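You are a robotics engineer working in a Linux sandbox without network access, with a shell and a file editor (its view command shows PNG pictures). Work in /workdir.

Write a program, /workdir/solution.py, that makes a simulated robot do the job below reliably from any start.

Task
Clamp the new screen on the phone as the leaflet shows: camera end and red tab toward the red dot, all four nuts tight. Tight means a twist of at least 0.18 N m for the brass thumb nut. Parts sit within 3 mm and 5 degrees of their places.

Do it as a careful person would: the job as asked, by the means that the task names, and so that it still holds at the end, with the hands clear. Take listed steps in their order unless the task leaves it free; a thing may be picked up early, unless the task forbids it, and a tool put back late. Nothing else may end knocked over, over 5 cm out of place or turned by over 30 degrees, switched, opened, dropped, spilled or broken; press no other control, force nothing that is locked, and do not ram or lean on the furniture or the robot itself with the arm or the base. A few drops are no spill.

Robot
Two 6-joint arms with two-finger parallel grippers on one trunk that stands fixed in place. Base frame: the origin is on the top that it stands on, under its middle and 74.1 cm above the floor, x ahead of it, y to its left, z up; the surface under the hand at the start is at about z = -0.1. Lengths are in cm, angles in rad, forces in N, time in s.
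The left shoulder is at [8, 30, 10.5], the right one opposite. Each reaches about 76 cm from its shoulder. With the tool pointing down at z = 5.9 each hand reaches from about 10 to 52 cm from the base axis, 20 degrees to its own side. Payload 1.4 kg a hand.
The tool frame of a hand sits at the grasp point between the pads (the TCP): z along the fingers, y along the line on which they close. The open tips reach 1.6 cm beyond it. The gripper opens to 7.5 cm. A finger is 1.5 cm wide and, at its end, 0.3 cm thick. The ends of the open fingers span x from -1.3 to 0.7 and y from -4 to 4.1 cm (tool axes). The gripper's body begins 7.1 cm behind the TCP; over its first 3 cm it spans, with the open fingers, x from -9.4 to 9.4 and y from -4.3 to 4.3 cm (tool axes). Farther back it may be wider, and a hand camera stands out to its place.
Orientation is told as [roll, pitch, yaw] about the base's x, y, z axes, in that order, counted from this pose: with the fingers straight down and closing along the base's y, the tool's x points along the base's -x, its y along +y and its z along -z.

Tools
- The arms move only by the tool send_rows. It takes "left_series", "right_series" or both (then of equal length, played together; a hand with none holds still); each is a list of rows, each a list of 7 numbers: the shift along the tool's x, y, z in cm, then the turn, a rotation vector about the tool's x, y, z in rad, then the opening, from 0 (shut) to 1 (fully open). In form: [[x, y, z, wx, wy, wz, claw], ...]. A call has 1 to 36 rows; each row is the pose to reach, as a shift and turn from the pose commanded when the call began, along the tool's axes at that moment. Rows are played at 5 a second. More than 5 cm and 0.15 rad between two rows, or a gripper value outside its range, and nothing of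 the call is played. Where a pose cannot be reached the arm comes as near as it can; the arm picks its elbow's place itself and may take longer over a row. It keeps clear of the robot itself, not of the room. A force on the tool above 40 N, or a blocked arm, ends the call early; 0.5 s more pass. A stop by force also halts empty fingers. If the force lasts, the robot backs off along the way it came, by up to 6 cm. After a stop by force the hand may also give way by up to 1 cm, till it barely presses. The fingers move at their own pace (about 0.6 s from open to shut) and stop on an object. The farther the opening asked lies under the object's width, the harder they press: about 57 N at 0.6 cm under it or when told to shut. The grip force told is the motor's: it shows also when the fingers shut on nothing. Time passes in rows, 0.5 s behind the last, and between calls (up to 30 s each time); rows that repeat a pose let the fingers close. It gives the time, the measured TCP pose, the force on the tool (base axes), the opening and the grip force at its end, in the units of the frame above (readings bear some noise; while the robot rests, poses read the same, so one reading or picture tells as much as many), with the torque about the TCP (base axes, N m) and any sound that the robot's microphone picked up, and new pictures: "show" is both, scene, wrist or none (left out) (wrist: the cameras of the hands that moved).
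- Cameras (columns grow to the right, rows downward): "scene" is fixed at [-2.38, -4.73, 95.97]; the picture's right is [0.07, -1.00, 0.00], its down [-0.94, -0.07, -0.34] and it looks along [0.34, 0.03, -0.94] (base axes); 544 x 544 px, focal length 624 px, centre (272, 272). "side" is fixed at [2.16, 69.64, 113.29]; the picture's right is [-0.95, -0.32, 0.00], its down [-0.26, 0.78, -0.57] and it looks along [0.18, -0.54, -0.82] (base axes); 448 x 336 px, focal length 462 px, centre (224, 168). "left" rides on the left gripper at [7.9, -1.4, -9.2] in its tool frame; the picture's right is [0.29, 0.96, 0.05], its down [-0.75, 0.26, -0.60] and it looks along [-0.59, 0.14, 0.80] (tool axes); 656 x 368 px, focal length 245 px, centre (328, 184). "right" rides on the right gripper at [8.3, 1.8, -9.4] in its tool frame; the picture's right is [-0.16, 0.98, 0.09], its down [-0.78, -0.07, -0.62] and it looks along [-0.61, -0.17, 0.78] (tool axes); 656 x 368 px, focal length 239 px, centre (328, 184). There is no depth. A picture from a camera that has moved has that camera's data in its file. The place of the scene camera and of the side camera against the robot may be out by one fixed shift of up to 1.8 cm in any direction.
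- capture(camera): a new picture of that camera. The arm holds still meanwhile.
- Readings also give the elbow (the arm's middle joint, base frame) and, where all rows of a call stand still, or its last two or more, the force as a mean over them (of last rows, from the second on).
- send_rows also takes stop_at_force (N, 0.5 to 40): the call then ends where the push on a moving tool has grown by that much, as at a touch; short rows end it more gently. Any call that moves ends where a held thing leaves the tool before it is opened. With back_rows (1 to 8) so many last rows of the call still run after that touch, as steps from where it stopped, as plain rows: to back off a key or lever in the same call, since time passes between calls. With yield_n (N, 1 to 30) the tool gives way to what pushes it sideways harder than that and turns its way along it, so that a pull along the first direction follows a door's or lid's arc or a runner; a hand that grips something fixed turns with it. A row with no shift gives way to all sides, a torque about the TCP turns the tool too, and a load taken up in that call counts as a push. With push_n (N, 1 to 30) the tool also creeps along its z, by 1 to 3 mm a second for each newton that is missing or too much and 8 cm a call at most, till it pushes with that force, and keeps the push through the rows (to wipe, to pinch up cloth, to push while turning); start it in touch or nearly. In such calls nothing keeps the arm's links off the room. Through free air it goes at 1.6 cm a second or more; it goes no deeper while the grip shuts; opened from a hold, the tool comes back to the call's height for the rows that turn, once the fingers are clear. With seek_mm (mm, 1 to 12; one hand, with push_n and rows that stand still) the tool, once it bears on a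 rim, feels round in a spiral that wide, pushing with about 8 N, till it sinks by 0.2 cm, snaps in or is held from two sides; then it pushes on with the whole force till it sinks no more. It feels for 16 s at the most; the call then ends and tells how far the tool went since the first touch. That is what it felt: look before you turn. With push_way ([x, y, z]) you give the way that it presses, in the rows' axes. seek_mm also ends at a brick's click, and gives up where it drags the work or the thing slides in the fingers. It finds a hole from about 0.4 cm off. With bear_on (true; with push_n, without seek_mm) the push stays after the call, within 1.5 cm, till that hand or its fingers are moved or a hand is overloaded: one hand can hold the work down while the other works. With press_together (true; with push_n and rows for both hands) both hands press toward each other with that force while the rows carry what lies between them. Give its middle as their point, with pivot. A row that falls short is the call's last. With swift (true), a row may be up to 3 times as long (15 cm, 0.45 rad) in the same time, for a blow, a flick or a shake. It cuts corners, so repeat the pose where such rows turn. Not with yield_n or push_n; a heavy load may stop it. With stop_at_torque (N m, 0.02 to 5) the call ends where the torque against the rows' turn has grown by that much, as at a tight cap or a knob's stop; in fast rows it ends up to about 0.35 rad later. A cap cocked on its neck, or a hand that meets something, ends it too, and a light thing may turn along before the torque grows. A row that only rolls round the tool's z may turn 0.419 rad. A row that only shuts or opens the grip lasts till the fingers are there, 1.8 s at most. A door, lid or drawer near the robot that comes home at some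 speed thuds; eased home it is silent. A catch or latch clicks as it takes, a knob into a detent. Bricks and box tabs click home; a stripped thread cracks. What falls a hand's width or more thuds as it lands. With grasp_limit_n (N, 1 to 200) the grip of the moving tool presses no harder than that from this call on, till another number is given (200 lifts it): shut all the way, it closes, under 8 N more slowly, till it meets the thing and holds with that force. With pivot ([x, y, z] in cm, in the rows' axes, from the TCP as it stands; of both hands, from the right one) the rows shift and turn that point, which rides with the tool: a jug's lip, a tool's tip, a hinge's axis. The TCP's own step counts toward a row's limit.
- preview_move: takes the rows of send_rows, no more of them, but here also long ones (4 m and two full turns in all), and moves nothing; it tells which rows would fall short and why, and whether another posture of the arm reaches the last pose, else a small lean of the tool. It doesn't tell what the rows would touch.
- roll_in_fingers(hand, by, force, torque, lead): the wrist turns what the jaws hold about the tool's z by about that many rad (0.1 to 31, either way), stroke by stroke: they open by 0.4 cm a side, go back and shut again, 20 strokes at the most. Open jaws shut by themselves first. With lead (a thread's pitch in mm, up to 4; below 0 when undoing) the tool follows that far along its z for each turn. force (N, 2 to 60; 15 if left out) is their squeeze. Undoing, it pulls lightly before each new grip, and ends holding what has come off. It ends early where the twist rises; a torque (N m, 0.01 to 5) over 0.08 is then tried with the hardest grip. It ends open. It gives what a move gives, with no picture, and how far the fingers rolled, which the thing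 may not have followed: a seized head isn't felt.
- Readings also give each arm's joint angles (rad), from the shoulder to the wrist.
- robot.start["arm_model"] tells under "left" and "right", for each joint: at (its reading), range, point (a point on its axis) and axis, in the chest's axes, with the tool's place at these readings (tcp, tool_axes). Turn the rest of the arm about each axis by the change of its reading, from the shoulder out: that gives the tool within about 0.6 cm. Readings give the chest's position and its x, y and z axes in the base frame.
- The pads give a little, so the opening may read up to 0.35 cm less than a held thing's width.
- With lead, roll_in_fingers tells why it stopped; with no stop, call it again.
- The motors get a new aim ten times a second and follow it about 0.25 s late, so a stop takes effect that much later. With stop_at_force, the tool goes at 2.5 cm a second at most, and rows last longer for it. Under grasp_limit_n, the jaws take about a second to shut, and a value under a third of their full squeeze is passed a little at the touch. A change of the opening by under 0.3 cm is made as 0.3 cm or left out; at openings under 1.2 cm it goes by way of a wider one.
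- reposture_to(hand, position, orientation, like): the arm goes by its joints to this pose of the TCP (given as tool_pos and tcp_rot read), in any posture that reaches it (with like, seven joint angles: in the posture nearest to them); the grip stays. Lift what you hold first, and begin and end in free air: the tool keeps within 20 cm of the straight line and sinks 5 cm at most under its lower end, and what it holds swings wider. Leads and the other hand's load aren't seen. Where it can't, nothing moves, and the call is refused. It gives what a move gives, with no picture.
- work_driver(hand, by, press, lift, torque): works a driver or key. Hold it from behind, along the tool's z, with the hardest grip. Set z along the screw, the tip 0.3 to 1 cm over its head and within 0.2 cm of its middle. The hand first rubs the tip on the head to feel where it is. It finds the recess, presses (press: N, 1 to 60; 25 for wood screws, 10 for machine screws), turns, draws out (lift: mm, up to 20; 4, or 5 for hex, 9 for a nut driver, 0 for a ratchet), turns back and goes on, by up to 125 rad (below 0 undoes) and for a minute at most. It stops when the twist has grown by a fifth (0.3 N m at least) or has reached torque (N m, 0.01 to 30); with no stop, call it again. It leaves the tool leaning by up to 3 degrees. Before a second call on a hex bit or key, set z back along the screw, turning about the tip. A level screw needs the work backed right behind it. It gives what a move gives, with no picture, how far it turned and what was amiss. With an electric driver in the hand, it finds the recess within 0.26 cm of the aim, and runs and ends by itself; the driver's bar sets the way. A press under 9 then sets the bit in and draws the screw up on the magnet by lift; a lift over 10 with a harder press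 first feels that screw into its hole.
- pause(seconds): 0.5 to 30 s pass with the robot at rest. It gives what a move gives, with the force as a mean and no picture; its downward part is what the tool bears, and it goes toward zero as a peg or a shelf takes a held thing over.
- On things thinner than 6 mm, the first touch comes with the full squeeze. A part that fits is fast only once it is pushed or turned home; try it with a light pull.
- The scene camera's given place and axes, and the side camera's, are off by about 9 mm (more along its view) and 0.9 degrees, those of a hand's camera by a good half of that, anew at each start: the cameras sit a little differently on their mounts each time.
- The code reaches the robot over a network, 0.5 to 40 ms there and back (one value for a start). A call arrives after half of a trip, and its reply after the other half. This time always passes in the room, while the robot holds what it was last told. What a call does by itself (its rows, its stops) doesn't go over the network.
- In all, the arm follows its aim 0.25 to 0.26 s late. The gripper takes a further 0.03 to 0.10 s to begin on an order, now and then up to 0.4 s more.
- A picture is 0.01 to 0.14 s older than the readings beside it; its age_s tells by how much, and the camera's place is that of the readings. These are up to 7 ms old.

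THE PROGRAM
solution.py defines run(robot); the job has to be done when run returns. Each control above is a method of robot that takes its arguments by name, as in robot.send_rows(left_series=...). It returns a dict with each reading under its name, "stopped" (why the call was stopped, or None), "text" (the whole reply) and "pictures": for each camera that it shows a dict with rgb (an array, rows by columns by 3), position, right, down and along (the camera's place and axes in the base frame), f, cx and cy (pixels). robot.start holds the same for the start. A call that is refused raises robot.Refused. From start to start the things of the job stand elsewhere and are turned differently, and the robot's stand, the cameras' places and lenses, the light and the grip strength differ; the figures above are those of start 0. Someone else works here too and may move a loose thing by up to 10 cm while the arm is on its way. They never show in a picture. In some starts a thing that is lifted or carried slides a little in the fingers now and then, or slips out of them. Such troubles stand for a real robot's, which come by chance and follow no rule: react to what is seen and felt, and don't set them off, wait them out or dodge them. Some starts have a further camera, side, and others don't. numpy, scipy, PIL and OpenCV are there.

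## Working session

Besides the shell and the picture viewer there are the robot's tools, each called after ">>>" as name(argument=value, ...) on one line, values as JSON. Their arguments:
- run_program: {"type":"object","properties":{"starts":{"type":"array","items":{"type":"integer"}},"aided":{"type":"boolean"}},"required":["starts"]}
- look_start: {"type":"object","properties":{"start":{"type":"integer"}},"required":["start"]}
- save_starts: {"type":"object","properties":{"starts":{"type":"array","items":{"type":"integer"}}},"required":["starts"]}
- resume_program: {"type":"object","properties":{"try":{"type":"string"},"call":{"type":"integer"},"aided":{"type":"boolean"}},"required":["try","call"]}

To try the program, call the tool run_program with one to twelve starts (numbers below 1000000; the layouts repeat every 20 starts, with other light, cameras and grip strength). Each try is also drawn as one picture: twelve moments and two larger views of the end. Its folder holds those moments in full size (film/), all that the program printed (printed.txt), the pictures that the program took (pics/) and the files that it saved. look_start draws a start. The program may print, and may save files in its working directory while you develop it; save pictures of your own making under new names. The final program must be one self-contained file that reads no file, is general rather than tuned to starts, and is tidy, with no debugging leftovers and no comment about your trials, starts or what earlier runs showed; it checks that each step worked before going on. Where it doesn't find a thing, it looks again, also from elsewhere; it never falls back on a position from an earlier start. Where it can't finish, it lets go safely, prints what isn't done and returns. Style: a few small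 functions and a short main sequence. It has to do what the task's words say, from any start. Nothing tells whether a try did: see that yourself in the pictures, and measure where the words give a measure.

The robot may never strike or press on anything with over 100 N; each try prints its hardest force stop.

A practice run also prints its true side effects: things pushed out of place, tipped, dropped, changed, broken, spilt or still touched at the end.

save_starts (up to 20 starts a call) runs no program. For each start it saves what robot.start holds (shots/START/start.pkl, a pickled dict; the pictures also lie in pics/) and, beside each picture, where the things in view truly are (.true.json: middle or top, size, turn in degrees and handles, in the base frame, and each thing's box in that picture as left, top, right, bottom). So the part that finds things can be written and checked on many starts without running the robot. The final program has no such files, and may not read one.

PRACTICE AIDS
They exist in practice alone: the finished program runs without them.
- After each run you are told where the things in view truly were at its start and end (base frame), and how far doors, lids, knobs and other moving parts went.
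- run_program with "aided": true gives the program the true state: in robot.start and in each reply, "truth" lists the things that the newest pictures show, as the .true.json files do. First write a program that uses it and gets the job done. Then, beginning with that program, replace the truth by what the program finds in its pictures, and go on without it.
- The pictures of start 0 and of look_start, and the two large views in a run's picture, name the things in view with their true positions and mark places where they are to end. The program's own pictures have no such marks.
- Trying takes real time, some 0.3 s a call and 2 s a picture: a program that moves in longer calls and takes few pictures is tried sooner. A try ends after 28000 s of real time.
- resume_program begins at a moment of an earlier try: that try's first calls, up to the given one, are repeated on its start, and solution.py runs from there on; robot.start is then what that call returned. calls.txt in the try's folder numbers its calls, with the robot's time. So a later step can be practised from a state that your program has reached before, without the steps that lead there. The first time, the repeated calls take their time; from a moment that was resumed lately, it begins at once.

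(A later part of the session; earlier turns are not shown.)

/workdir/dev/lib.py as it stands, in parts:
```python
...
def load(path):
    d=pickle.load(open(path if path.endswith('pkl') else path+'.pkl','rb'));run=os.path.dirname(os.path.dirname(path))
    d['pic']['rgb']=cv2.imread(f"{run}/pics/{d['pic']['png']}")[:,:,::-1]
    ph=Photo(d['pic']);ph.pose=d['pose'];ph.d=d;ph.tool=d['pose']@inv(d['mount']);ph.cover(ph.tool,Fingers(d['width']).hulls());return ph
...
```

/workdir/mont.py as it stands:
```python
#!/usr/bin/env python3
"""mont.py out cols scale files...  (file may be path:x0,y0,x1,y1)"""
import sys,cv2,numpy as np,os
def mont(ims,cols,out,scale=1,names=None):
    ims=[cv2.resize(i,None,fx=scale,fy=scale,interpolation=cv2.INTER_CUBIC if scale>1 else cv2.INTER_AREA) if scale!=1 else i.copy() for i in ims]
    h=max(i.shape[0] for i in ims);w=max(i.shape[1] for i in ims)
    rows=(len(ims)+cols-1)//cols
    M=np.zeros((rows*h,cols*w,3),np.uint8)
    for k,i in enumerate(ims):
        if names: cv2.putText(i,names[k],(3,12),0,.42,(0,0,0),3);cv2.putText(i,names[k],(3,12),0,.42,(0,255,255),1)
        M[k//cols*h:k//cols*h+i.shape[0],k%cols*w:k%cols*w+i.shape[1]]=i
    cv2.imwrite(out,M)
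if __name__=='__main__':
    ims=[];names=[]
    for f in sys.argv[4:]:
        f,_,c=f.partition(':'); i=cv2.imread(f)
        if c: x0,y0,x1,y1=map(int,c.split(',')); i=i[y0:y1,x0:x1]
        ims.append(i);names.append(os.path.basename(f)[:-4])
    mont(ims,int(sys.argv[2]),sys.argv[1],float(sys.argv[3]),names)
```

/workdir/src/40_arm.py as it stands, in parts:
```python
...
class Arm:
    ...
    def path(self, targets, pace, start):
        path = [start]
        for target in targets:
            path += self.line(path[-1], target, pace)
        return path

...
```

>>> run_program(starts=[144,145,146,147,148,149,150,151,152,153,154,155])

```text
start 144: the program ran to its end; ended at 2226 s after 1667 calls; force stops 0; side effects: none; picture: runs/053_start144/film.png
truly, at the start (base frame, cm): press base middle [18.8, 11.7, 1.9], turned 155.0 degrees; screenless phone middle [26.7, 25.3, 1.0], turned 172.0 degrees; red-tabbed screen middle [27.3, 34.0, 0.8], turned 164.0 degrees; orange press pad middle [36.6, 28.0, -0.3], turned -92.0 degrees; press plate middle [40.6, 6.9, 0.7], turned -93.0 degrees; white stop sleeve middle [32.8, -0.5, 0.4], turned -89.0 degrees; white stop sleeve middle [15.4, -8.2, 0.4], turned 61.0 degrees; white stop sleeve middle [28.5, -9.2, 0.4], turned -157.0 degrees; white stop sleeve middle [22.3, -10.5, 0.4], turned 89.0 degrees; brass thumb nut middle [30.2, -16.6, -0.2], turned -91.0 degrees; brass thumb nut middle [38.5, -5.9, -0.2], turned 18.0 degrees; brass thumb nut middle [27.2, -4.9, -0.2], turned 44.0 degrees; brass thumb nut middle [33.8, -11.7, -0.2], turned 31.0 degrees; green button middle [35.7, 45.5, -0.3], turned -91.0 degrees; torch block middle [36.4, 50.6, 0.0], turned 144.0 degrees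; screen press leaflet middle [57.4, 6.8, 12.4], turned -93.0 degrees
truly, at the end (base frame, cm): press base middle [18.6, 11.6, 1.9], turned 155.0 degrees; screenless phone middle [18.6, 11.6, 1.4], turned 155.0 degrees; red-tabbed screen middle [18.7, 11.6, 1.8], turned 155.0 degrees; orange press pad middle [18.5, 11.6, 2.4], turned -25.0 degrees; press plate middle [18.6, 11.6, 4.4], turned -26.0 degrees; white stop sleeve middle [21.0, 5.7, 1.7], turned -137.0 degrees; white stop sleeve middle [24.6, 13.5, 1.7], turned 169.0 degrees; white stop sleeve middle [12.6, 9.7, 1.7], turned 151.0 degrees; white stop sleeve middle [16.3, 17.5, 1.7], turned 178.0 degrees; brass thumb nut middle [12.6, 9.7, 4.4], turned -38.0 degrees; brass thumb nut middle [24.6, 13.5, 4.4], turned -136.0 degrees; brass thumb nut middle [21.0, 5.8, 4.4], turned 178.0 degrees; brass thumb nut middle [16.2, 17.5, 4.4], turned -101.0 degrees; corner guard middle [24.1, 47.4, 0.2], turned -92.0 degrees; corner guard middle [22.4, 53.3, 0.2], turned -151.0 degrees; charge gauge middle [27.9, 51.4, 0.5], turned -93.0 degrees
Trying again, as the left arm was stopped (stopped in row 14 (left hand): the held thing left the tool; the commanded pose is now the measured one).
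Trying again, as the fingers get no hold of the screen.
Trying again, as the pad does not lie in its seat.
Trying again, as the pad does not lie in its seat.
Trying again, as something keeps the pad off its seat.
Trying again, as the left arm was stopped (stopped in row 12 (left hand): the held thing left the tool; the commanded pose is now the measured one).
Trying again, as the nut does not go in.
The screen is clamped; the nuts are tight at 0.37 0.43 0.38 0.35 N m.

start 145: the program ran to its end; ended at 1747 s after 1179 calls; force stops 0; side effects: none; picture: runs/053_start145/film.png
truly, at the start (base frame, cm): press base middle [24.9, 3.8, 2.2], turned 16.0 degrees; screenless phone middle [24.4, 22.9, 1.2], turned -178.0 degrees; red-tabbed screen middle [20.0, 30.7, 1.0], turned -163.0 degrees; orange press pad middle [35.2, 30.2, -0.1], turned -67.0 degrees; press plate middle [42.8, 6.2, 1.0], turned -78.0 degrees; white stop sleeve middle [25.7, -28.3, 0.7], turned -138.0 degrees; white stop sleeve middle [40.4, 17.7, 0.7], turned -92.0 degrees; white stop sleeve middle [39.6, -15.4, 0.7], turned -94.0 degrees; white stop sleeve middle [48.3, -18.2, 0.7], turned 38.0 degrees; brass thumb nut middle [40.5, -22.7, 0.0], turned -53.0 degrees; brass thumb nut middle [19.7, -11.9, 0.0], turned 107.0 degrees; brass thumb nut middle [12.2, -4.1, 0.0], turned 113.0 degrees; brass thumb nut middle [31.0, -4.6, 0.0], turned -174.0 degrees; screen press leaflet middle [59.0, 12.8, 11.7], turned -79.0 degrees; lamp lens middle [38.1, 56.4, -0.1], turned -123.0 degrees
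truly, at the end (base frame, cm): press base middle [24.9, 3.8, 2.2], turned 16.0 degrees; screenless phone middle [24.9, 3.8, 1.7], turned 16.0 degrees; red-tabbed screen middle [24.9, 3.8, 2.2], turned 16.0 degrees; orange press pad middle [24.8, 3.9, 2.8], turned 15.0 degrees; press plate middle [24.9, 3.7, 4.9], turned 15.0 degrees; white stop sleeve middle [31.0, 0.7, 2.1], turned -173.0 degrees; white stop sleeve middle [28.4, 9.6, 2.1], turned -166.0 degrees; brass thumb nut middle [18.8, 6.9, 5.0], turned -95.0 degrees; brass thumb nut middle [21.3, -2.0, 5.0], turned 34.0 degrees; brass thumb nut middle [31.0, 0.7, 5.0], turned -40.0 degrees; brass thumb nut middle [28.5, 9.6, 5.0], turned 96.0 degrees; charge gauge middle [20.2, 46.8, 0.7], turned -78.0 degrees; red fuse middle [19.1, 52.3, 0.7], turned -78.0 degrees; green button middle [25.3, 48.0, -0.2], turned -60.0 degrees; torch block middle [26.2, 52.2, 0.2], turned 161.0 degrees; corner guard middle [6.5, 43.8, 0.4], turned -26.0 degrees
The screen is clamped; the nuts are tight at 0.44 0.33 0.40 0.49 N m.

start 146: the program ran to its end; ended at 1522 s after 1101 calls; force stops 1, the hardest at 40 N; side effects: none; picture: runs/053_start146/film.png
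truly, at the start (base frame, cm): press base middle [28.2, 2.4, 2.4], turned -107.0 degrees; screenless phone middle [51.3, 25.6, -0.3], turned -101.0 degrees; red-tabbed screen middle [33.4, 30.3, 1.0], turned 171.0 degrees; orange press pad middle [32.2, 21.3, 1.4], turned 179.0 degrees; press plate middle [44.2, 2.1, 1.1], turned -103.0 degrees; white stop sleeve middle [10.3, -13.0, 0.7], turned 29.0 degrees; white stop sleeve middle [55.3, -25.1, 0.7], turned -69.0 degrees; white stop sleeve middle [23.9, -18.7, 0.7], turned -136.0 degrees; white stop sleeve middle [26.0, -11.7, 0.7], turned -13.0 degrees; brass thumb nut middle [21.1, -16.1, 0.1], turned 178.0 degrees; brass thumb nut middle [11.9, 8.1, 0.1], turned 130.0 degrees; brass thumb nut middle [15.2, -0.6, 0.1], turned 72.0 degrees; brass thumb nut middle [27.5, -23.1, 0.1], turned -47.0 degrees; green button middle [47.2, 39.6, -0.2], turned -80.0 degrees; charge gauge middle [39.3, 44.7, 0.7], turned -103.0 degrees; corner guard middle [29.1, 40.0, 0.4], turned -108.0 degrees
truly, at the end (base frame, cm): press base middle [28.2, 2.4, 2.4], turned -107.0 degrees; screenless phone middle [28.2, 2.5, 1.9], turned -107.0 degrees; red-tabbed screen middle [28.2, 2.4, 2.4], turned -107.0 degrees; orange press pad middle [28.2, 2.4, 3.0], turned 73.0 degrees; press plate middle [28.1, 2.5, 5.3], turned -107.0 degrees; white stop sleeve middle [25.0, 8.9, 2.2], turned -55.0 degrees; white stop sleeve middle [31.4, -4.1, 2.2], turned -146.0 degrees; white stop sleeve middle [22.0, -1.3, 2.2], turned 62.0 degrees; brass thumb nut middle [22.0, -1.3, 5.4], turned -169.0 degrees; brass thumb nut middle [25.0, 9.0, 5.4], turned 150.0 degrees; brass thumb nut middle [31.4, -4.1, 5.4], turned -3.0 degrees;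 brass thumb nut middle [34.4, 6.1, 5.4], turned -15.0 degrees; corner guard middle [28.2, 54.5, 0.4], turned -108.0 degrees; corner guard middle [29.1, 40.0, 0.4], turned -108.0 degrees; charge gauge middle [39.3, 44.7, 0.7], turned -103.0 degrees; corner guard middle [35.8, 59.5, 0.4], turned -86.0 degrees
Trying again, as the pad does not lie in its seat.
Trying again, as the right arm was stopped (stopped in row 2 (right hand): the force on the tool passed its limit at 40 N (the readings are from after the stop); the commanded pose is now the measured one).
The screen is clamped; the nuts are tight at 0.54 0.36 0.37 0.40 N m.

start 147: the program ran to its end; ended at 1872 s after 1367 calls; force stops 0; side effects: none; picture: runs/053_start147/film.png
truly, at the start (base frame, cm): press base middle [29.5, -9.8, 2.4], turned 162.0 degrees; screenless phone middle [35.2, 19.0, 1.3], turned 157.0 degrees; red-tabbed screen middle [32.3, 30.0, 1.1], turned 179.0 degrees; orange press pad middle [48.2, 26.5, -0.1], turned -101.0 degrees; press plate middle [45.9, 2.5, 1.1], turned -100.0 degrees; white stop sleeve middle [23.8, -23.1, 0.8], turned -166.0 degrees; white stop sleeve middle [30.8, 3.5, 0.8], turned 14.0 degrees; white stop sleeve middle [21.6, 14.8, 0.8], turned -146.0 degrees; white stop sleeve middle [52.3, 13.6, 0.8], turned 144.0 degrees; brass thumb nut middle [41.9, -16.6, 0.1], turned 92.0 degrees; brass thumb nut middle [18.9, -25.8, 0.1], turned -142.0 degrees; brass thumb nut middle [37.8, -28.6, 0.1], turned 179.0 degrees; brass thumb nut middle [39.3, -21.6, 0.1], turned -39.0 degrees; charge gauge middle [36.9, 46.0, 0.8], turned -95.0 degrees; corner guard middle [32.5, 44.9, 0.5], turned -120.0 degrees; green button middle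 [49.6, 44.1, -0.1], turned -100.0 degrees
truly, at the end (base frame, cm): press base middle [29.5, -9.8, 2.4], turned 162.0 degrees; screenless phone middle [29.4, -9.8, 1.8], turned 162.0 degrees; red-tabbed screen middle [29.4, -9.8, 2.3], turned 162.0 degrees; orange press pad middle [29.4, -9.7, 3.0], turned 161.0 degrees; press plate middle [29.5, -9.8, 5.2], turned -19.0 degrees; white stop sleeve middle [32.8, -16.0, 2.2], turned -73.0 degrees; white stop sleeve middle [35.9, -7.0, 2.2], turned -74.0 degrees; white stop sleeve middle [26.1, -3.8, 2.2], turned -30.0 degrees; brass thumb nut middle [26.1, -3.7, 5.2], turned 61.0 degrees; brass thumb nut middle [35.8, -7.0, 5.2], turned 63.0 degrees; brass thumb nut middle [32.9, -15.9, 5.2], turned -13.0 degrees; brass thumb nut middle [23.1, -12.7, 5.2], turned 156.0 degrees; corner guard middle [32.5, 44.9, 0.5], turned -120.0 degrees; corner guard middle [32.2, 53.1, 0.5], turned -110.0 degrees; corner guard middle [31.6, 57.7, 0.5], turned -82.0 degrees; charge gauge middle [36.9, 46.0, 0.8], turned -95.0 degrees
Trying again, as the left arm was stopped (stopped in row 9 (left hand): the held thing left the tool; the commanded pose is now the measured one).
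Trying again, as the left arm was stopped (stopped in row 15 (left hand): the held thing left the tool; the commanded pose is now the measured one).
Trying again, as the phone needs another grip.
The screen is clamped; the nuts are tight at 0.48 0.42 0.39 0.48 N m.

start 148: the program ran to its end; ended at 2344 s after 1791 calls; force stops 0; side effects: none; picture: runs/053_start148/film.png
truly, at the start (base frame, cm): press base middle [30.7, -4.3, 2.6], turned 94.0 degrees; screenless phone middle [27.1, 13.4, 1.6], turned -179.0 degrees; red-tabbed screen middle [28.3, 23.0, 1.4], turned -164.0 degrees; orange press pad middle [42.7, 19.4, 0.3], turned -85.0 degrees; press plate middle [43.7, 3.0, 1.3], turned -85.0 degrees; white stop sleeve middle [30.7, -28.7, 1.0], turned -103.0 degrees; white stop sleeve middle [10.6, 1.1, 1.0], turned -141.0 degrees; white stop sleeve middle [18.6, -13.8, 1.0], turned 56.0 degrees; white stop sleeve middle [29.9, -18.9, 1.0], turned -158.0 degrees; brass thumb nut middle [48.2, -25.2, 0.4], turned -89.0 degrees; brass thumb nut middle [13.0, -37.0, 0.4], turned 31.0 degrees; brass thumb nut middle [33.0, -39.1, 0.4], turned 7.0 degrees; brass thumb nut middle [31.8, -23.1, 0.4], turned -96.0 degrees; green button middle [37.2, 33.7, 0.3], turned -33.0 degrees; torch block middle [37.7, 39.2, 0.6], turned -152.0 degrees; lamp lens middle [43.6, 44.8, 0.3], turned -86.0 degrees
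truly, at the end (base frame, cm): press base middle [30.6, -4.3, 2.6], turned 94.0 degrees; screenless phone middle [30.6, -4.3, 2.0], turned 94.0 degrees; red-tabbed screen middle [30.6, -4.4, 2.5], turned 94.0 degrees; orange press pad middle [30.6, -4.4, 3.1], turned -86.0 degrees; press plate middle [30.7, -4.3, 5.1], turned -86.0 degrees; white stop sleeve middle [34.7, 0.8, 2.4], turned -156.0 degrees; white stop sleeve middle [26.6, -9.4, 2.4], turned 111.0 degrees; white stop sleeve middle [35.3, -8.8, 2.4], turned 123.0 degrees; white stop sleeve middle [25.9, 0.1, 2.4], turned -19.0 degrees; brass thumb nut middle [35.3, -8.8, 5.2], turned 69.0 degrees; brass thumb nut middle [34.7, 0.7, 5.2], turned -117.0 degrees; brass thumb nut middle [26.6, -9.4, 5.2], turned 169.0 degrees; brass thumb nut middle [25.9, 0.1, 5.2], turned -105.0 degrees; corner guard middle [14.5, 39.3, 0.8], turned -111.0 degrees; torch block middle [37.7, 39.2, 0.6], turned -152.0 degrees; green button middle [37.2, 33.7, 0.3], turned -33.0 degrees
Trying again, as no nut is to be seen.
Trying again, as no nut is to be seen.
Trying again, as the nut lies another way round.
Trying again, as the right arm was stopped (out of reach).
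Trying again, as no nut is to be seen.
Trying again, as no nut is to be seen.
Trying again, as the nut lies another way round.
The screen is clamped; the nuts are tight at 0.32 0.33 0.44 0.43 N m.

start 149: the program ran to its end; ended at 1574 s after 1248 calls; force stops 0; side effects: none; picture: runs/053_start149/film.png
truly, at the start (base frame, cm): press base middle [26.0, 14.0, 2.8], turned -78.0 degrees; screenless phone middle [22.3, 32.7, 1.6], turned -161.0 degrees; red-tabbed screen middle [18.7, 42.5, 1.4], turned -175.0 degrees; orange press pad middle [33.4, 43.1, 0.3], turned -90.0 degrees; press plate middle [40.4, 18.9, 1.5], turned -78.0 degrees; white stop sleeve middle [14.3, -9.5, 1.2], turned 15.0 degrees; white stop sleeve middle [43.5, 3.3, 1.2], turned 138.0 degrees; white stop sleeve middle [32.4, -14.5, 1.2], turned -86.0 degrees; white stop sleeve middle [14.5, 0.7, 1.2], turned -175.0 degrees; brass thumb nut middle [11.0, 16.0, 0.5], turned 170.0 degrees; brass thumb nut middle [10.2, -14.3, 0.5], turned -98.0 degrees; brass thumb nut middle [35.6, -0.8, 0.5], turned -41.0 degrees; brass thumb nut middle [28.3, -10.9, 0.5], turned -176.0 degrees; screen press leaflet middle [57.2, 22.5, 13.0], turned -78.0 degrees; charge gauge middle [17.1, 57.7, 1.1], turned -78.0 degrees; lamp lens middle [32.4, 66.7, 0.3], turned -108.0 degrees
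truly, at the end (base frame, cm): press base middle [26.0, 14.0, 2.8], turned -78.0 degrees; screenless phone middle [25.9, 13.9, 2.3], turned -78.0 degrees; red-tabbed screen middle [26.0, 13.9, 2.8], turned -78.0 degrees; orange press pad middle [26.0, 14.1, 3.5], turned -78.0 degrees; press plate middle [26.0, 14.0, 5.7], turned -78.0 degrees; white stop sleeve middle [29.7, 20.1, 2.6], turned 141.0 degrees; white stop sleeve middle [20.1, 18.2, 2.6], turned -76.0 degrees; white stop sleeve middle [31.9, 9.7, 2.6], turned 169.0 degrees; white stop sleeve middle [22.2, 7.7, 2.6], turned 109.0 degrees; brass thumb nut middle [31.9, 9.8, 5.8], turned -39.0 degrees; brass thumb nut middle [22.3, 7.8, 5.8], turned -14.0 degrees; brass thumb nut middle [20.1, 18.2, 5.8], turned 28.0 degrees; brass thumb nut middle [29.7, 20.2, 5.8], turned -119.0 degrees; charge gauge middle [17.1, 57.7, 1.1], turned -78.0 degrees; corner guard middle [11.4, 58.2, 0.8], turned -74.0 degrees; torch block middle [25.9, 65.0, 0.6], turned -166.0 degrees
The screen is clamped; the nuts are tight at 0.45 0.35 0.32 0.39 N m.

start 150: the program ran to its end; ended at 1749 s after 1588 calls; force stops 0; side effects: none; picture: runs/053_start150/film.png
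truly, at the start (base frame, cm): press base middle [25.0, -4.6, 3.0], turned -104.0 degrees; screenless phone middle [29.4, 11.2, 1.8], turned 164.0 degrees; red-tabbed screen middle [29.9, 21.7, 1.6], turned 171.0 degrees; orange press pad middle [40.4, 14.9, 0.5], turned -98.0 degrees; press plate middle [39.2, -11.8, 1.7], turned -104.0 degrees; white stop sleeve middle [15.4, -32.7, 1.3], turned 5.0 degrees; white stop sleeve middle [36.9, -33.6, 1.3], turned 31.0 degrees; white stop sleeve middle [28.2, -24.9, 1.3], turned 56.0 degrees; white stop sleeve middle [13.7, -0.3, 1.3], turned -3.0 degrees; brass thumb nut middle [2.9, -15.9, 0.7], turned -145.0 degrees; brass thumb nut middle [7.2, -9.1, 0.7], turned -58.0 degrees; brass thumb nut middle [18.7, -36.6, 0.7], turned 7.0 degrees; brass thumb nut middle [38.1, 2.4, 0.7], turned 4.0 degrees; charge gauge middle [35.1, 36.7, 1.4], turned -102.0 degrees; green button middle [48.7, 34.6, 0.4], turned -73.0 degrees; corner guard middle [29.6, 34.4, 1.0], turned -141.0 degrees
truly, at the end (base frame, cm): press base middle [24.9, -4.6, 3.0], turned -104.0 degrees; screenless phone middle [24.9, -4.6, 2.5], turned -104.0 degrees; red-tabbed screen middle [24.9, -4.5, 3.0], turned -104.0 degrees; orange press pad middle [24.9, -4.6, 3.6], turned -104.0 degrees; press plate middle [24.9, -4.5, 5.9], turned -104.0 degrees; white stop sleeve middle [31.0, -0.6, 2.8], turned 49.0 degrees; white stop sleeve middle [18.9, -8.4, 2.8], turned -176.0 degrees; white stop sleeve middle [28.4, -10.8, 2.8], turned 76.0 degrees; brass thumb nut middle [28.4, -10.9, 5.9], turned 30.0 degrees; brass thumb nut middle [18.9, -8.5, 5.9], turned 146.0 degrees; brass thumb nut middle [30.9, -0.6, 5.9], turned -88.0 degrees; brass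 thumb nut middle [21.5, 1.8, 5.9], turned 175.0 degrees; corner guard middle [27.9, 42.4, 1.0], turned -63.0 degrees; charging board middle [37.4, 48.1, 1.9], turned -102.0 degrees; corner guard middle [29.6, 34.4, 1.0], turned -141.0 degrees; charge gauge middle [35.1, 36.7, 1.4], turned -102.0 degrees
Trying again, as the pad does not lie in its seat.
Trying again, as the pad does not lie in its seat.
Trying again, as something keeps the pad off its seat.
Trying again, as the right arm was stopped (out of reach).
Trying again, as the right arm was stopped (out of reach).
Trying again, as the nut does not go in.
The screen is clamped; the nuts are tight at 0.44 0.51 0.39 0.39 N m.

start 151: the program ran to its end; ended at 1375 s after 925 calls; force stops 0; side effects: none; picture: runs/053_start151/film.png
truly, at the start (base frame, cm): press base middle [23.0, -10.5, 2.2], turned -12.0 degrees; screenless phone middle [30.4, 11.1, 1.0], turned 167.0 degrees; red-tabbed screen middle [32.5, 18.7, 0.8], turned 173.0 degrees; orange press pad middle [48.0, 14.4, -0.3], turned -95.0 degrees; press plate middle [44.3, -5.9, 0.8], turned 84.0 degrees; white stop sleeve middle [39.4, -19.7, 0.5], turned 82.0 degrees; white stop sleeve middle [3.7, -15.4, 0.5], turned 46.0 degrees; white stop sleeve middle [36.2, -26.9, 0.5], turned -46.0 degrees; white stop sleeve middle [16.7, 4.9, 0.5], turned 141.0 degrees; brass thumb nut middle [36.4, -22.8, -0.2], turned -82.0 degrees; brass thumb nut middle [30.1, -26.3, -0.2], turned -172.0 degrees; brass thumb nut middle [31.2, -37.2, -0.2], turned 167.0 degrees; brass thumb nut middle [24.6, -27.7, -0.2], turned -152.0 degrees; charge gauge middle [34.8, 34.8, 0.6], turned -96.0 degrees; green button middle [48.2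, 32.1, -0.4], turned -98.0 degrees; red fuse middle [35.4, 40.7, 0.6], turned -96.0 degrees
truly, at the end (base frame, cm): press base middle [23.1, -10.6, 2.2], turned -12.0 degrees; screenless phone middle [23.1, -10.6, 1.6], turned -12.0 degrees; red-tabbed screen middle [23.0, -10.6, 2.1], turned -12.0 degrees; orange press pad middle [23.1, -10.5, 2.8], turned -12.0 degrees; press plate middle [23.1, -10.7, 5.1], turned -12.0 degrees; white stop sleeve middle [29.2, -7.0, 2.0], turned -1.0 degrees; white stop sleeve middle [18.9, -4.8, 2.0], turned 122.0 degrees; white stop sleeve middle [16.9, -14.3, 2.0], turned -121.0 degrees; white stop sleeve middle [27.2, -16.4, 2.0], turned -167.0 degrees; brass thumb nut middle [29.3, -6.9, 5.1], turned 134.0 degrees; brass thumb nut middle [18.9, -4.7, 5.1], turned 83.0 degrees; brass thumb nut middle [27.2, -16.5, 5.1], turned 66.0 degrees; brass thumb nut middle [16.9, -14.2, 5.1], turned 107.0 degrees; corner guard middle [31.7, 38.9, 0.1], turned -75.0 degrees; charging board middle [36.1, 47.1, 1.2], turned -96.0 degrees; corner guard middle [23.9, 33.3, 0.1], turned -137.0 degrees
Trying again, as the sleeve is not where it was.
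Trying again, as the right arm was stopped (stopped in row 28 (right hand): the held thing left the tool; the commanded pose is now the measured one).
Trying again, as the right arm was stopped (stopped in row 24 (right hand): the held thing left the tool; the commanded pose is now the measured one).
Trying again, as the right arm was stopped (stopped in row 30 (right hand): the held thing left the tool; the commanded pose is now the measured one).
Trying again, as the right arm was stopped (stopped in row 30 (right hand): the held thing left the tool; the commanded pose is now the measured one).
The screen is clamped; the nuts are tight at 0.55 0.52 0.55 0.35 N m.

start 152: the program ran to its end; ended at 1359 s after 910 calls; force stops 0; side effects: none; picture: runs/053_start152/film.png
truly, at the start (base frame, cm): press base middle [22.1, -10.2, 2.6], turned -75.0 degrees; screenless phone middle [28.7, 21.4, 1.6], turned 170.0 degrees; red-tabbed screen middle [28.7, 30.8, 1.3], turned 173.0 degrees; orange press pad middle [45.2, 26.5, 0.2], turned -110.0 degrees; press plate middle [43.0, 4.3, 1.3], turned -90.0 degrees; white stop sleeve middle [8.9, -17.1, 1.0], turned -138.0 degrees; white stop sleeve middle [31.4, -6.5, 1.0], turned -106.0 degrees; white stop sleeve middle [30.8, 13.0, 1.0], turned 153.0 degrees; white stop sleeve middle [36.2, 14.5, 1.0], turned -35.0 degrees; brass thumb nut middle [13.0, -23.3, 0.4], turned -21.0 degrees; brass thumb nut middle [45.1, -30.0, 0.4], turned -138.0 degrees; brass thumb nut middle [17.4, -27.8, 0.4], turned 125.0 degrees; brass thumb nut middle [33.0, -23.8, 0.4], turned -43.0 degrees; green button middle [37.1, 41.1, 0.2], turned -102.0 degrees; charge gauge middle [29.7, 45.9, 1.1], turned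 -89.0 degrees; torch block middle [40.2, 51.0, 0.5], turned -137.0 degrees
truly, at the end (base frame, cm): press base middle [22.1, -10.3, 2.6], turned -75.0 degrees; screenless phone middle [22.1, -10.3, 2.1], turned -75.0 degrees; red-tabbed screen middle [22.1, -10.3, 2.5], turned -75.0 degrees; orange press pad middle [22.2, -10.3, 3.2], turned 105.0 degrees; press plate middle [22.1, -10.3, 5.3], turned -75.0 degrees; white stop sleeve middle [27.8, -13.9, 2.4], turned 126.0 degrees; white stop sleeve middle [19.0, -16.4, 2.4], turned 178.0 degrees; white stop sleeve middle [25.3, -4.2, 2.4], turned 34.0 degrees; white stop sleeve middle [16.4, -6.7, 2.4], turned 26.0 degrees; brass thumb nut middle [16.4, -6.6, 5.3], turned 63.0 degrees; brass thumb nut middle [19.0, -16.3, 5.3], turned -73.0 degrees; brass thumb nut middle [27.9, -13.9, 5.3], turned -149.0 degrees; brass thumb nut middle [25.3, -4.2, 5.3], turned 3.0 degrees; corner guard middle [20.4, 42.1, 0.7], turned -128.0 degrees; charge gauge middle [29.7, 45.9, 1.1], turned -89.0 degrees; red fuse middle [29.6, 51.5, 1.1], turned -89.0 degrees
The screen is clamped; the nuts are tight at 0.44 0.47 0.38 0.34 N m.

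start 153: the program ran to its end; ended at 1749 s after 1290 calls; force stops 0; side effects: none; picture: runs/053_start153/film.png
truly, at the start (base frame, cm): press base middle [19.8, -4.0, 2.0], turned -174.0 degrees; screenless phone middle [19.0, 22.7, 1.1], turned -162.0 degrees; red-tabbed screen middle [20.9, 31.5, 0.9], turned -173.0 degrees; orange press pad middle [31.1, 26.5, -0.3], turned -91.0 degrees; press plate middle [37.2, 9.6, 0.8], turned -87.0 degrees; white stop sleeve middle [33.8, -22.6, 0.5], turned 49.0 degrees; white stop sleeve middle [40.2, -16.7, 0.5], turned 117.0 degrees; white stop sleeve middle [20.5, -26.1, 0.5], turned -65.0 degrees; white stop sleeve middle [40.0, -10.9, 0.5], turned -45.0 degrees; brass thumb nut middle [11.5, -19.3, -0.1], turned 36.0 degrees; brass thumb nut middle [24.1, -20.3, -0.1], turned -178.0 degrees; brass thumb nut middle [32.9, -12.3, -0.1], turned -55.0 degrees; brass thumb nut middle [16.6, -25.5, -0.1], turned 170.0 degrees; green button middle [32.4, 52.8, -0.3], turned -32.0 degrees; charge gauge middle [20.7, 46.9, 0.7], turned -87.0 degrees; screen press leaflet middle [54.8, 5.4, 11.8], turned -86.0 degrees
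truly, at the end (base frame, cm): press base middle [19.8, -4.0, 2.0], turned -173.0 degrees; screenless phone middle [19.9, -4.0, 1.5], turned -173.0 degrees; red-tabbed screen middle [19.9, -4.0, 1.9], turned -173.0 degrees; orange press pad middle [19.8, -4.0, 2.5], turned 6.0 degrees; press plate middle [19.9, -4.0, 4.5], turned 7.0 degrees; white stop sleeve middle [15.7, -8.9, 1.8], turned 7.0 degrees; white stop sleeve middle [25.0, -7.8, 1.8], turned 10.0 degrees; white stop sleeve middle [24.0, 0.9, 1.8], turned 97.0 degrees; white stop sleeve middle [14.7, -0.3, 1.8], turned -129.0 degrees; brass thumb nut middle [15.7, -8.9, 4.6], turned 77.0 degrees; brass thumb nut middle [14.7, -0.3, 4.6], turned -140.0 degrees; brass thumb nut middle [24.0, 0.9, 4.6], turned -17.0 degrees; brass thumb nut middle [25.0, -7.8, 4.6], turned -118.0 degrees; charge gauge middle [20.7, 46.9, 0.7], turned -87.0 degrees; torch block middle [24.1, 51.1, 0.0], turned 162.0 degrees; corner guard middle [14.6, 46.3, 0.2], turned -125.0 degrees
Trying again, as the right arm was stopped (out of reach).
Trying again, as the right arm was stopped (out of reach).
The screen is clamped; the nuts are tight at 0.33 0.35 0.38 0.32 N m.

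start 154: the program ran to its end; ended at 1602 s after 949 calls; force stops 0; side effects: none; picture: runs/053_start154/film.png
truly, at the start (base frame, cm): press base middle [22.4, -0.8, 2.1], turned 12.0 degrees; screenless phone middle [31.5, 23.1, 1.1], turned -166.0 degrees; red-tabbed screen middle [26.8, 33.9, 0.9], turned -179.0 degrees; orange press pad middle [47.1, 25.8, -0.2], turned -91.0 degrees; press plate middle [47.4, 3.6, 0.8], turned -177.0 degrees; white stop sleeve middle [46.4, -8.9, 0.5], turned -41.0 degrees; white stop sleeve middle [52.1, -10.8, 0.5], turned -121.0 degrees; white stop sleeve middle [22.5, -11.1, 0.5], turned 52.0 degrees; white stop sleeve middle [38.9, -20.5, 0.5], turned -67.0 degrees; brass thumb nut middle [23.8, -21.7, -0.1], turned -82.0 degrees; brass thumb nut middle [31.7, 8.9, -0.1], turned 70.0 degrees; brass thumb nut middle [29.0, -16.1, -0.1], turned 125.0 degrees; brass thumb nut middle [35.7, -13.2, -0.1], turned 42.0 degrees; green button middle [35.6, 45.7, -0.2], turned -92.0 degrees; charge gauge middle [29.0, 49.6, 0.6], turned -84.0 degrees; corner guard middle [23.3, 46.9, 0.3], turned -36.0 degrees
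truly, at the end (base frame, cm): press base middle [22.4, -0.8, 2.1], turned 12.0 degrees; screenless phone middle [22.4, -0.7, 1.6], turned 12.0 degrees; red-tabbed screen middle [22.4, -0.7, 2.0], turned 12.0 degrees; orange press pad middle [22.5, -0.8, 2.6], turned 12.0 degrees; press plate middle [22.5, -0.7, 4.7], turned -168.0 degrees; white stop sleeve middle [18.7, -6.1, 1.9], turned 128.0 degrees; white stop sleeve middle [28.1, -4.0, 1.9], turned 76.0 degrees; white stop sleeve middle [16.9, 2.6, 1.9], turned -2.0 degrees; white stop sleeve middle [26.3, 4.6, 1.9], turned 34.0 degrees; brass thumb nut middle [26.2, 4.6, 4.7], turned -60.0 degrees; brass thumb nut middle [16.8, 2.6, 4.7], turned 101.0 degrees; brass thumb nut middle [18.7, -6.1, 4.7], turned -59.0 degrees; brass thumb nut middle [28.1, -4.1, 4.7], turned -163.0 degrees; corner guard middle [23.3, 46.9, 0.3], turned -36.0 degrees; charge gauge middle [29.0, 49.6, 0.6], turned -84.0 degrees; corner guard middle [14.3, 58.8, 0.3], turned -117.0 degrees
The screen is clamped; the nuts are tight at 0.46 0.38 0.34 0.42 N m.

start 155: the program ran to its end; ended at 1922 s after 1580 calls; force stops 0; side effects: none; picture: runs/053_start155/film.png
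truly, at the start (base frame, cm): press base middle [19.7, -0.9, 2.1], turned 92.0 degrees; screenless phone middle [21.6, 19.1, 1.2], turned 179.0 degrees; red-tabbed screen middle [19.7, 30.5, 1.0], turned -158.0 degrees; orange press pad middle [36.6, 28.1, -0.2], turned -58.0 degrees; press plate middle [37.1, -2.3, 0.8], turned 97.0 degrees; white stop sleeve middle [6.5, -13.7, 0.6], turned -44.0 degrees; white stop sleeve middle [30.5, 17.9, 0.6], turned 149.0 degrees; white stop sleeve middle [10.0, -10.5, 0.6], turned 127.0 degrees; white stop sleeve middle [12.5, -22.3, 0.6], turned 136.0 degrees; brass thumb nut middle [4.4, 7.7, -0.1], turned 160.0 degrees; brass thumb nut middle [27.5, -16.7, -0.1], turned 84.0 degrees; brass thumb nut middle [40.6, -14.4, -0.1], turned 46.0 degrees; brass thumb nut middle [30.2, -26.9, -0.1], turned -37.0 degrees; green button middle [32.5, 47.9, -0.2], turned -117.0 degrees; screen press leaflet middle [56.3, 7.1, 12.3], turned -83.0 degrees; lamp lens middle [34.8, 60.6, -0.1], turned -74.0 degrees
truly, at the end (base frame, cm): press base middle [19.6, -0.9, 2.1], turned 92.0 degrees; screenless phone middle [19.6, -0.9, 1.6], turned 92.0 degrees; red-tabbed screen middle [19.6, -0.9, 2.0], turned 92.0 degrees; orange press pad middle [19.7, -0.8, 2.6], turned -88.0 degrees; press plate middle [19.7, -0.8, 4.6], turned 92.0 degrees; white stop sleeve middle [15.4, -5.8, 1.9], turned -132.0 degrees; white stop sleeve middle [15.1, 3.7, 1.9], turned 15.0 degrees; white stop sleeve middle [23.8, 4.0, 1.9], turned 83.0 degrees; white stop sleeve middle [24.1, -5.5, 1.9], turned 115.0 degrees; brass thumb nut middle [15.4, -5.7, 4.7], turned -57.0 degrees; brass thumb nut middle [23.8, 4.0, 4.7], turned -73.0 degrees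; brass thumb nut middle [15.1, 3.7, 4.7], turned -105.0 degrees; brass thumb nut middle [24.1, -5.5, 4.7], turned -179.0 degrees; corner guard middle [7.7, 45.0, 0.4], turned -107.0 degrees; green button middle [32.5, 47.9, -0.2], turned -117.0 degrees; corner guard middle [7.0, 53.0, 0.4], turned -35.0 degrees
Trying again, as the nut does not go in.
Trying again, as the left arm was stopped (out of reach).
The screen is clamped; the nuts are tight at 0.46 0.45 0.34 0.36 N m.
```

```bash
cd /workdir; for r in 040 045 046 049 053; do echo $r $(grep -c 'pad does not' runs/${r}_*/printed.txt | grep -v ':0' | sed 's/runs.//; s/.printed.txt//'); done; cat dev/before_plate.py; python3 dev/before_plate.py 053_start145 053_start146 053_start147 053_start150 049_start143
```

```text
040 040_start105:1
045
046
049 049_start138:9
053 053_start144:2 053_start146:1 053_start150:2
import sys,glob,os,cv2,numpy as np
fs=[]
for run in sys.argv[1:]:
    P=sorted(glob.glob(f'/workdir/runs/{run}/pics/*.png'),key=lambda f:int(os.path.basename(f).split('_')[0]))
    def orange(f):
        h=cv2.cvtColor(cv2.imread(f),cv2.COLOR_BGR2HSV); m=((h[...,0]>5)&(h[...,0]<17)&(h[...,1]>130)&(h[...,2]>110)).astype(np.uint8)
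        return cv2.erode(m[150:],np.ones((15,15))).sum()
    last=max(i for i,f in enumerate(P) if 'scene' in f and orange(f)>0)
    hand=[f for f in P[last:] if 'scene' not in f and cv2.erode(((lambda h:(h[...,0]>5)&(h[...,0]<17)&(h[...,1]>130)&(h[...,2]>110))(cv2.cvtColor(cv2.imread(f),cv2.COLOR_BGR2HSV))).astype(np.uint8),np.ones((65,65))).sum()>1500]
    out=f'/workdir/v/{run}.png'; cv2.imwrite(out,cv2.imread(hand[-2] if len(hand)>1 else P[last])); fs.append(out); print(run,hand[-2:])
os.system('/workdir/mont.py /workdir/v/m.png 2 1 '+' '.join(fs))
053_start145 ['/workdir/runs/053_start145/pics/366_left.png']
053_start146 ['/workdir/runs/053_start146/pics/514_left.png', '/workdir/runs/053_start146/pics/521_left.png']
053_start147 ['/workdir/runs/053_start147/pics/486_left.png', '/workdir/runs/053_start147/pics/488_left.png']
053_start150 ['/workdir/runs/053_start150/pics/739_right.png', '/workdir/runs/053_start150/pics/741_right.png']
049_start143 ['/workdir/runs/049_start143/pics/500_left.png', '/workdir/runs/049_start143/pics/502_left.png']
```

View /workdir/v/m.png

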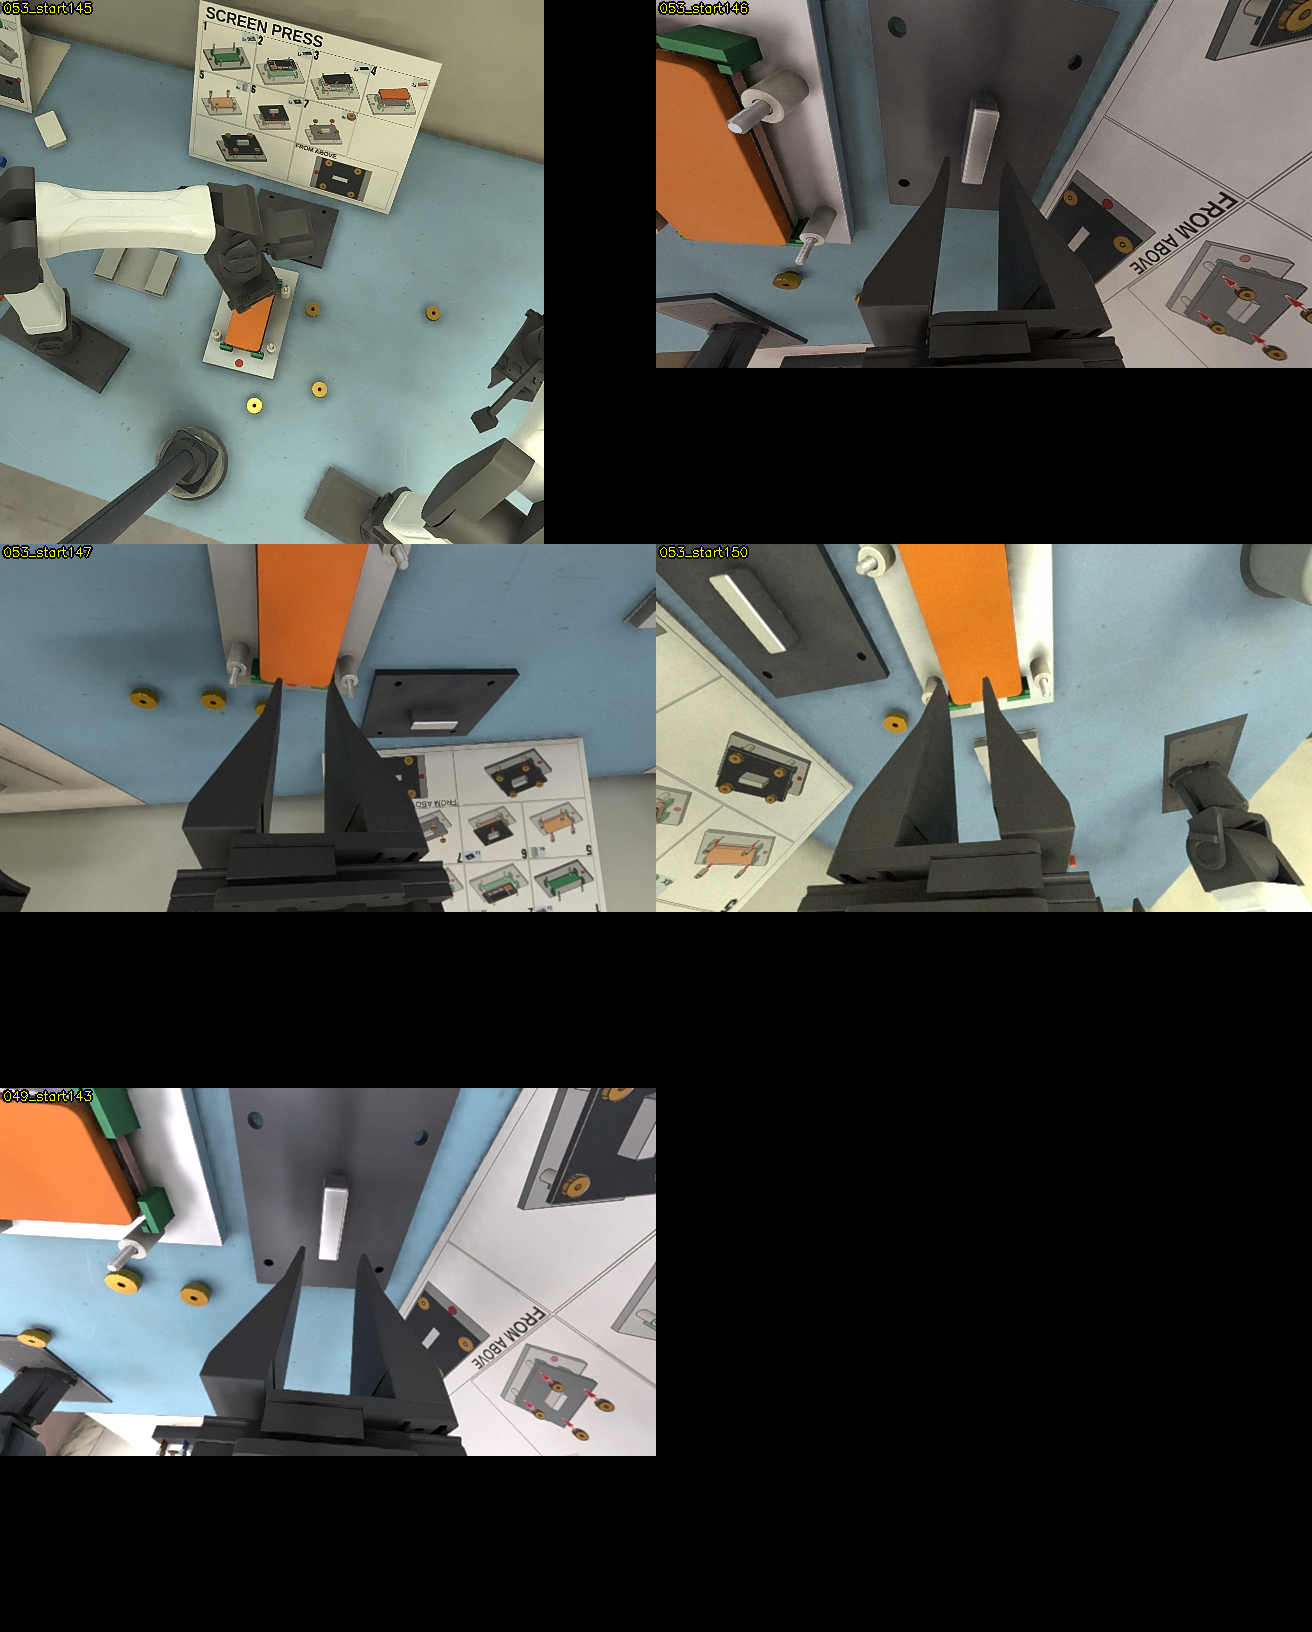

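```bash
cd /workdir && cat > dev/t22.py <<'EOF'
import sys,glob,os,cv2,numpy as np,json
for run in sys.argv[1:]:
    P=sorted(glob.glob(f'/workdir/runs/{run}/pics/*.png'),key=lambda f:int(os.path.basename(f).split('_')[0]));out=[]
    for f in P:
        if 'scene' in f: out.append('s');continue
        h=cv2.cvtColor(cv2.imread(f),cv2.COLOR_BGR2HSV)[120:220,280:380]; m=((h[...,0]>5)&(h[...,0]<19)&(h[...,1]>130)&(h[...,2]>70)).mean()
        out.append(os.path.basename(f)[:-4].replace('_right','r').replace('_left','l')+f":{json.load(open(f[:-3]+'json'))['position'][2]:.0f}" if m>.5 else '.')
    print(run,' '.join(out).replace('. ','.')[:520])
EOF
python3 dev/t22.py 053_start144 053_start146 053_start150; ls runs/053_start147/pics | grep 'scene.png' | sort -n | awk -F_ '$1>380&&$1<490' | tr '\n' ' '
```

```text
053_start144 s ...s s s ........s s .......s ...s s ..s s ...s .......s .257l:11 262l:11 264l:13 267l:12 .s .278r:15 285r:14 287r:14 290r:13 .s .306l:13 310l:14 s s .332l:16 334l:13 338l:14 s s .352l:11 357l:13 s .462r:13 466r:13 469r:16 472r:15 480r:17 s .......s .......s .......s .......s ..........s .......s ......s .......s .......s ..............................................................
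053_start146 s ...s s s ........s .......s s ...s .......s 195l:15 197l:13 201l:14 204l:16 206l:15 220l:18 s 225r:19 227r:17 234r:17 236r:16 238r:15 245r:18 s s ....s .......s .......s .......s .......s .510l:19 ......s .......s .......s .......s s ....s ...................................................
053_start150 s ...s s s ........s .......s s ...s .......s 283l:16 285l:13 289l:13 292l:16 294l:15 301l:17 s .308r:15 313r:16 315r:15 317r:14 .s 329l:14 331l:12 338l:12 s s .360r:16 362r:13 368r:14 370r:17 373r:15 380r:18 s ......477r:21 s .......s .......s .s s ....s .......s ........s .......s .......s .......s ..s ......s .......................................................
383_scene.png 447_scene.png 484_scene.png 
```

```bash
cd /workdir && R=runs/053_start; ls ${R}144/pics | grep png | sort -n | awk -F_ '$1>266&&$1<279' | tr '\n' ' '; ./mont.py v/m.png 3 0.75 ${R}144/pics/262_left.png ${R}144/pics/267_left.png $(ls ${R}144/pics/27[0-7]_left.png | head -1) ${R}146/pics/201_left.png ${R}146/pics/206_left.png ${R}146/pics/220_left.png ${R}150/pics/289_left.png ${R}150/pics/294_left.png ${R}150/pics/301_left.png; ./mont.py v/n.png 2 1 ${R}147/pics/447_scene.png ${R}147/pics/484_scene.png
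```

```text
267_left.png 272_left.png 274_scene.png 276_right.png 278_right.png 
```

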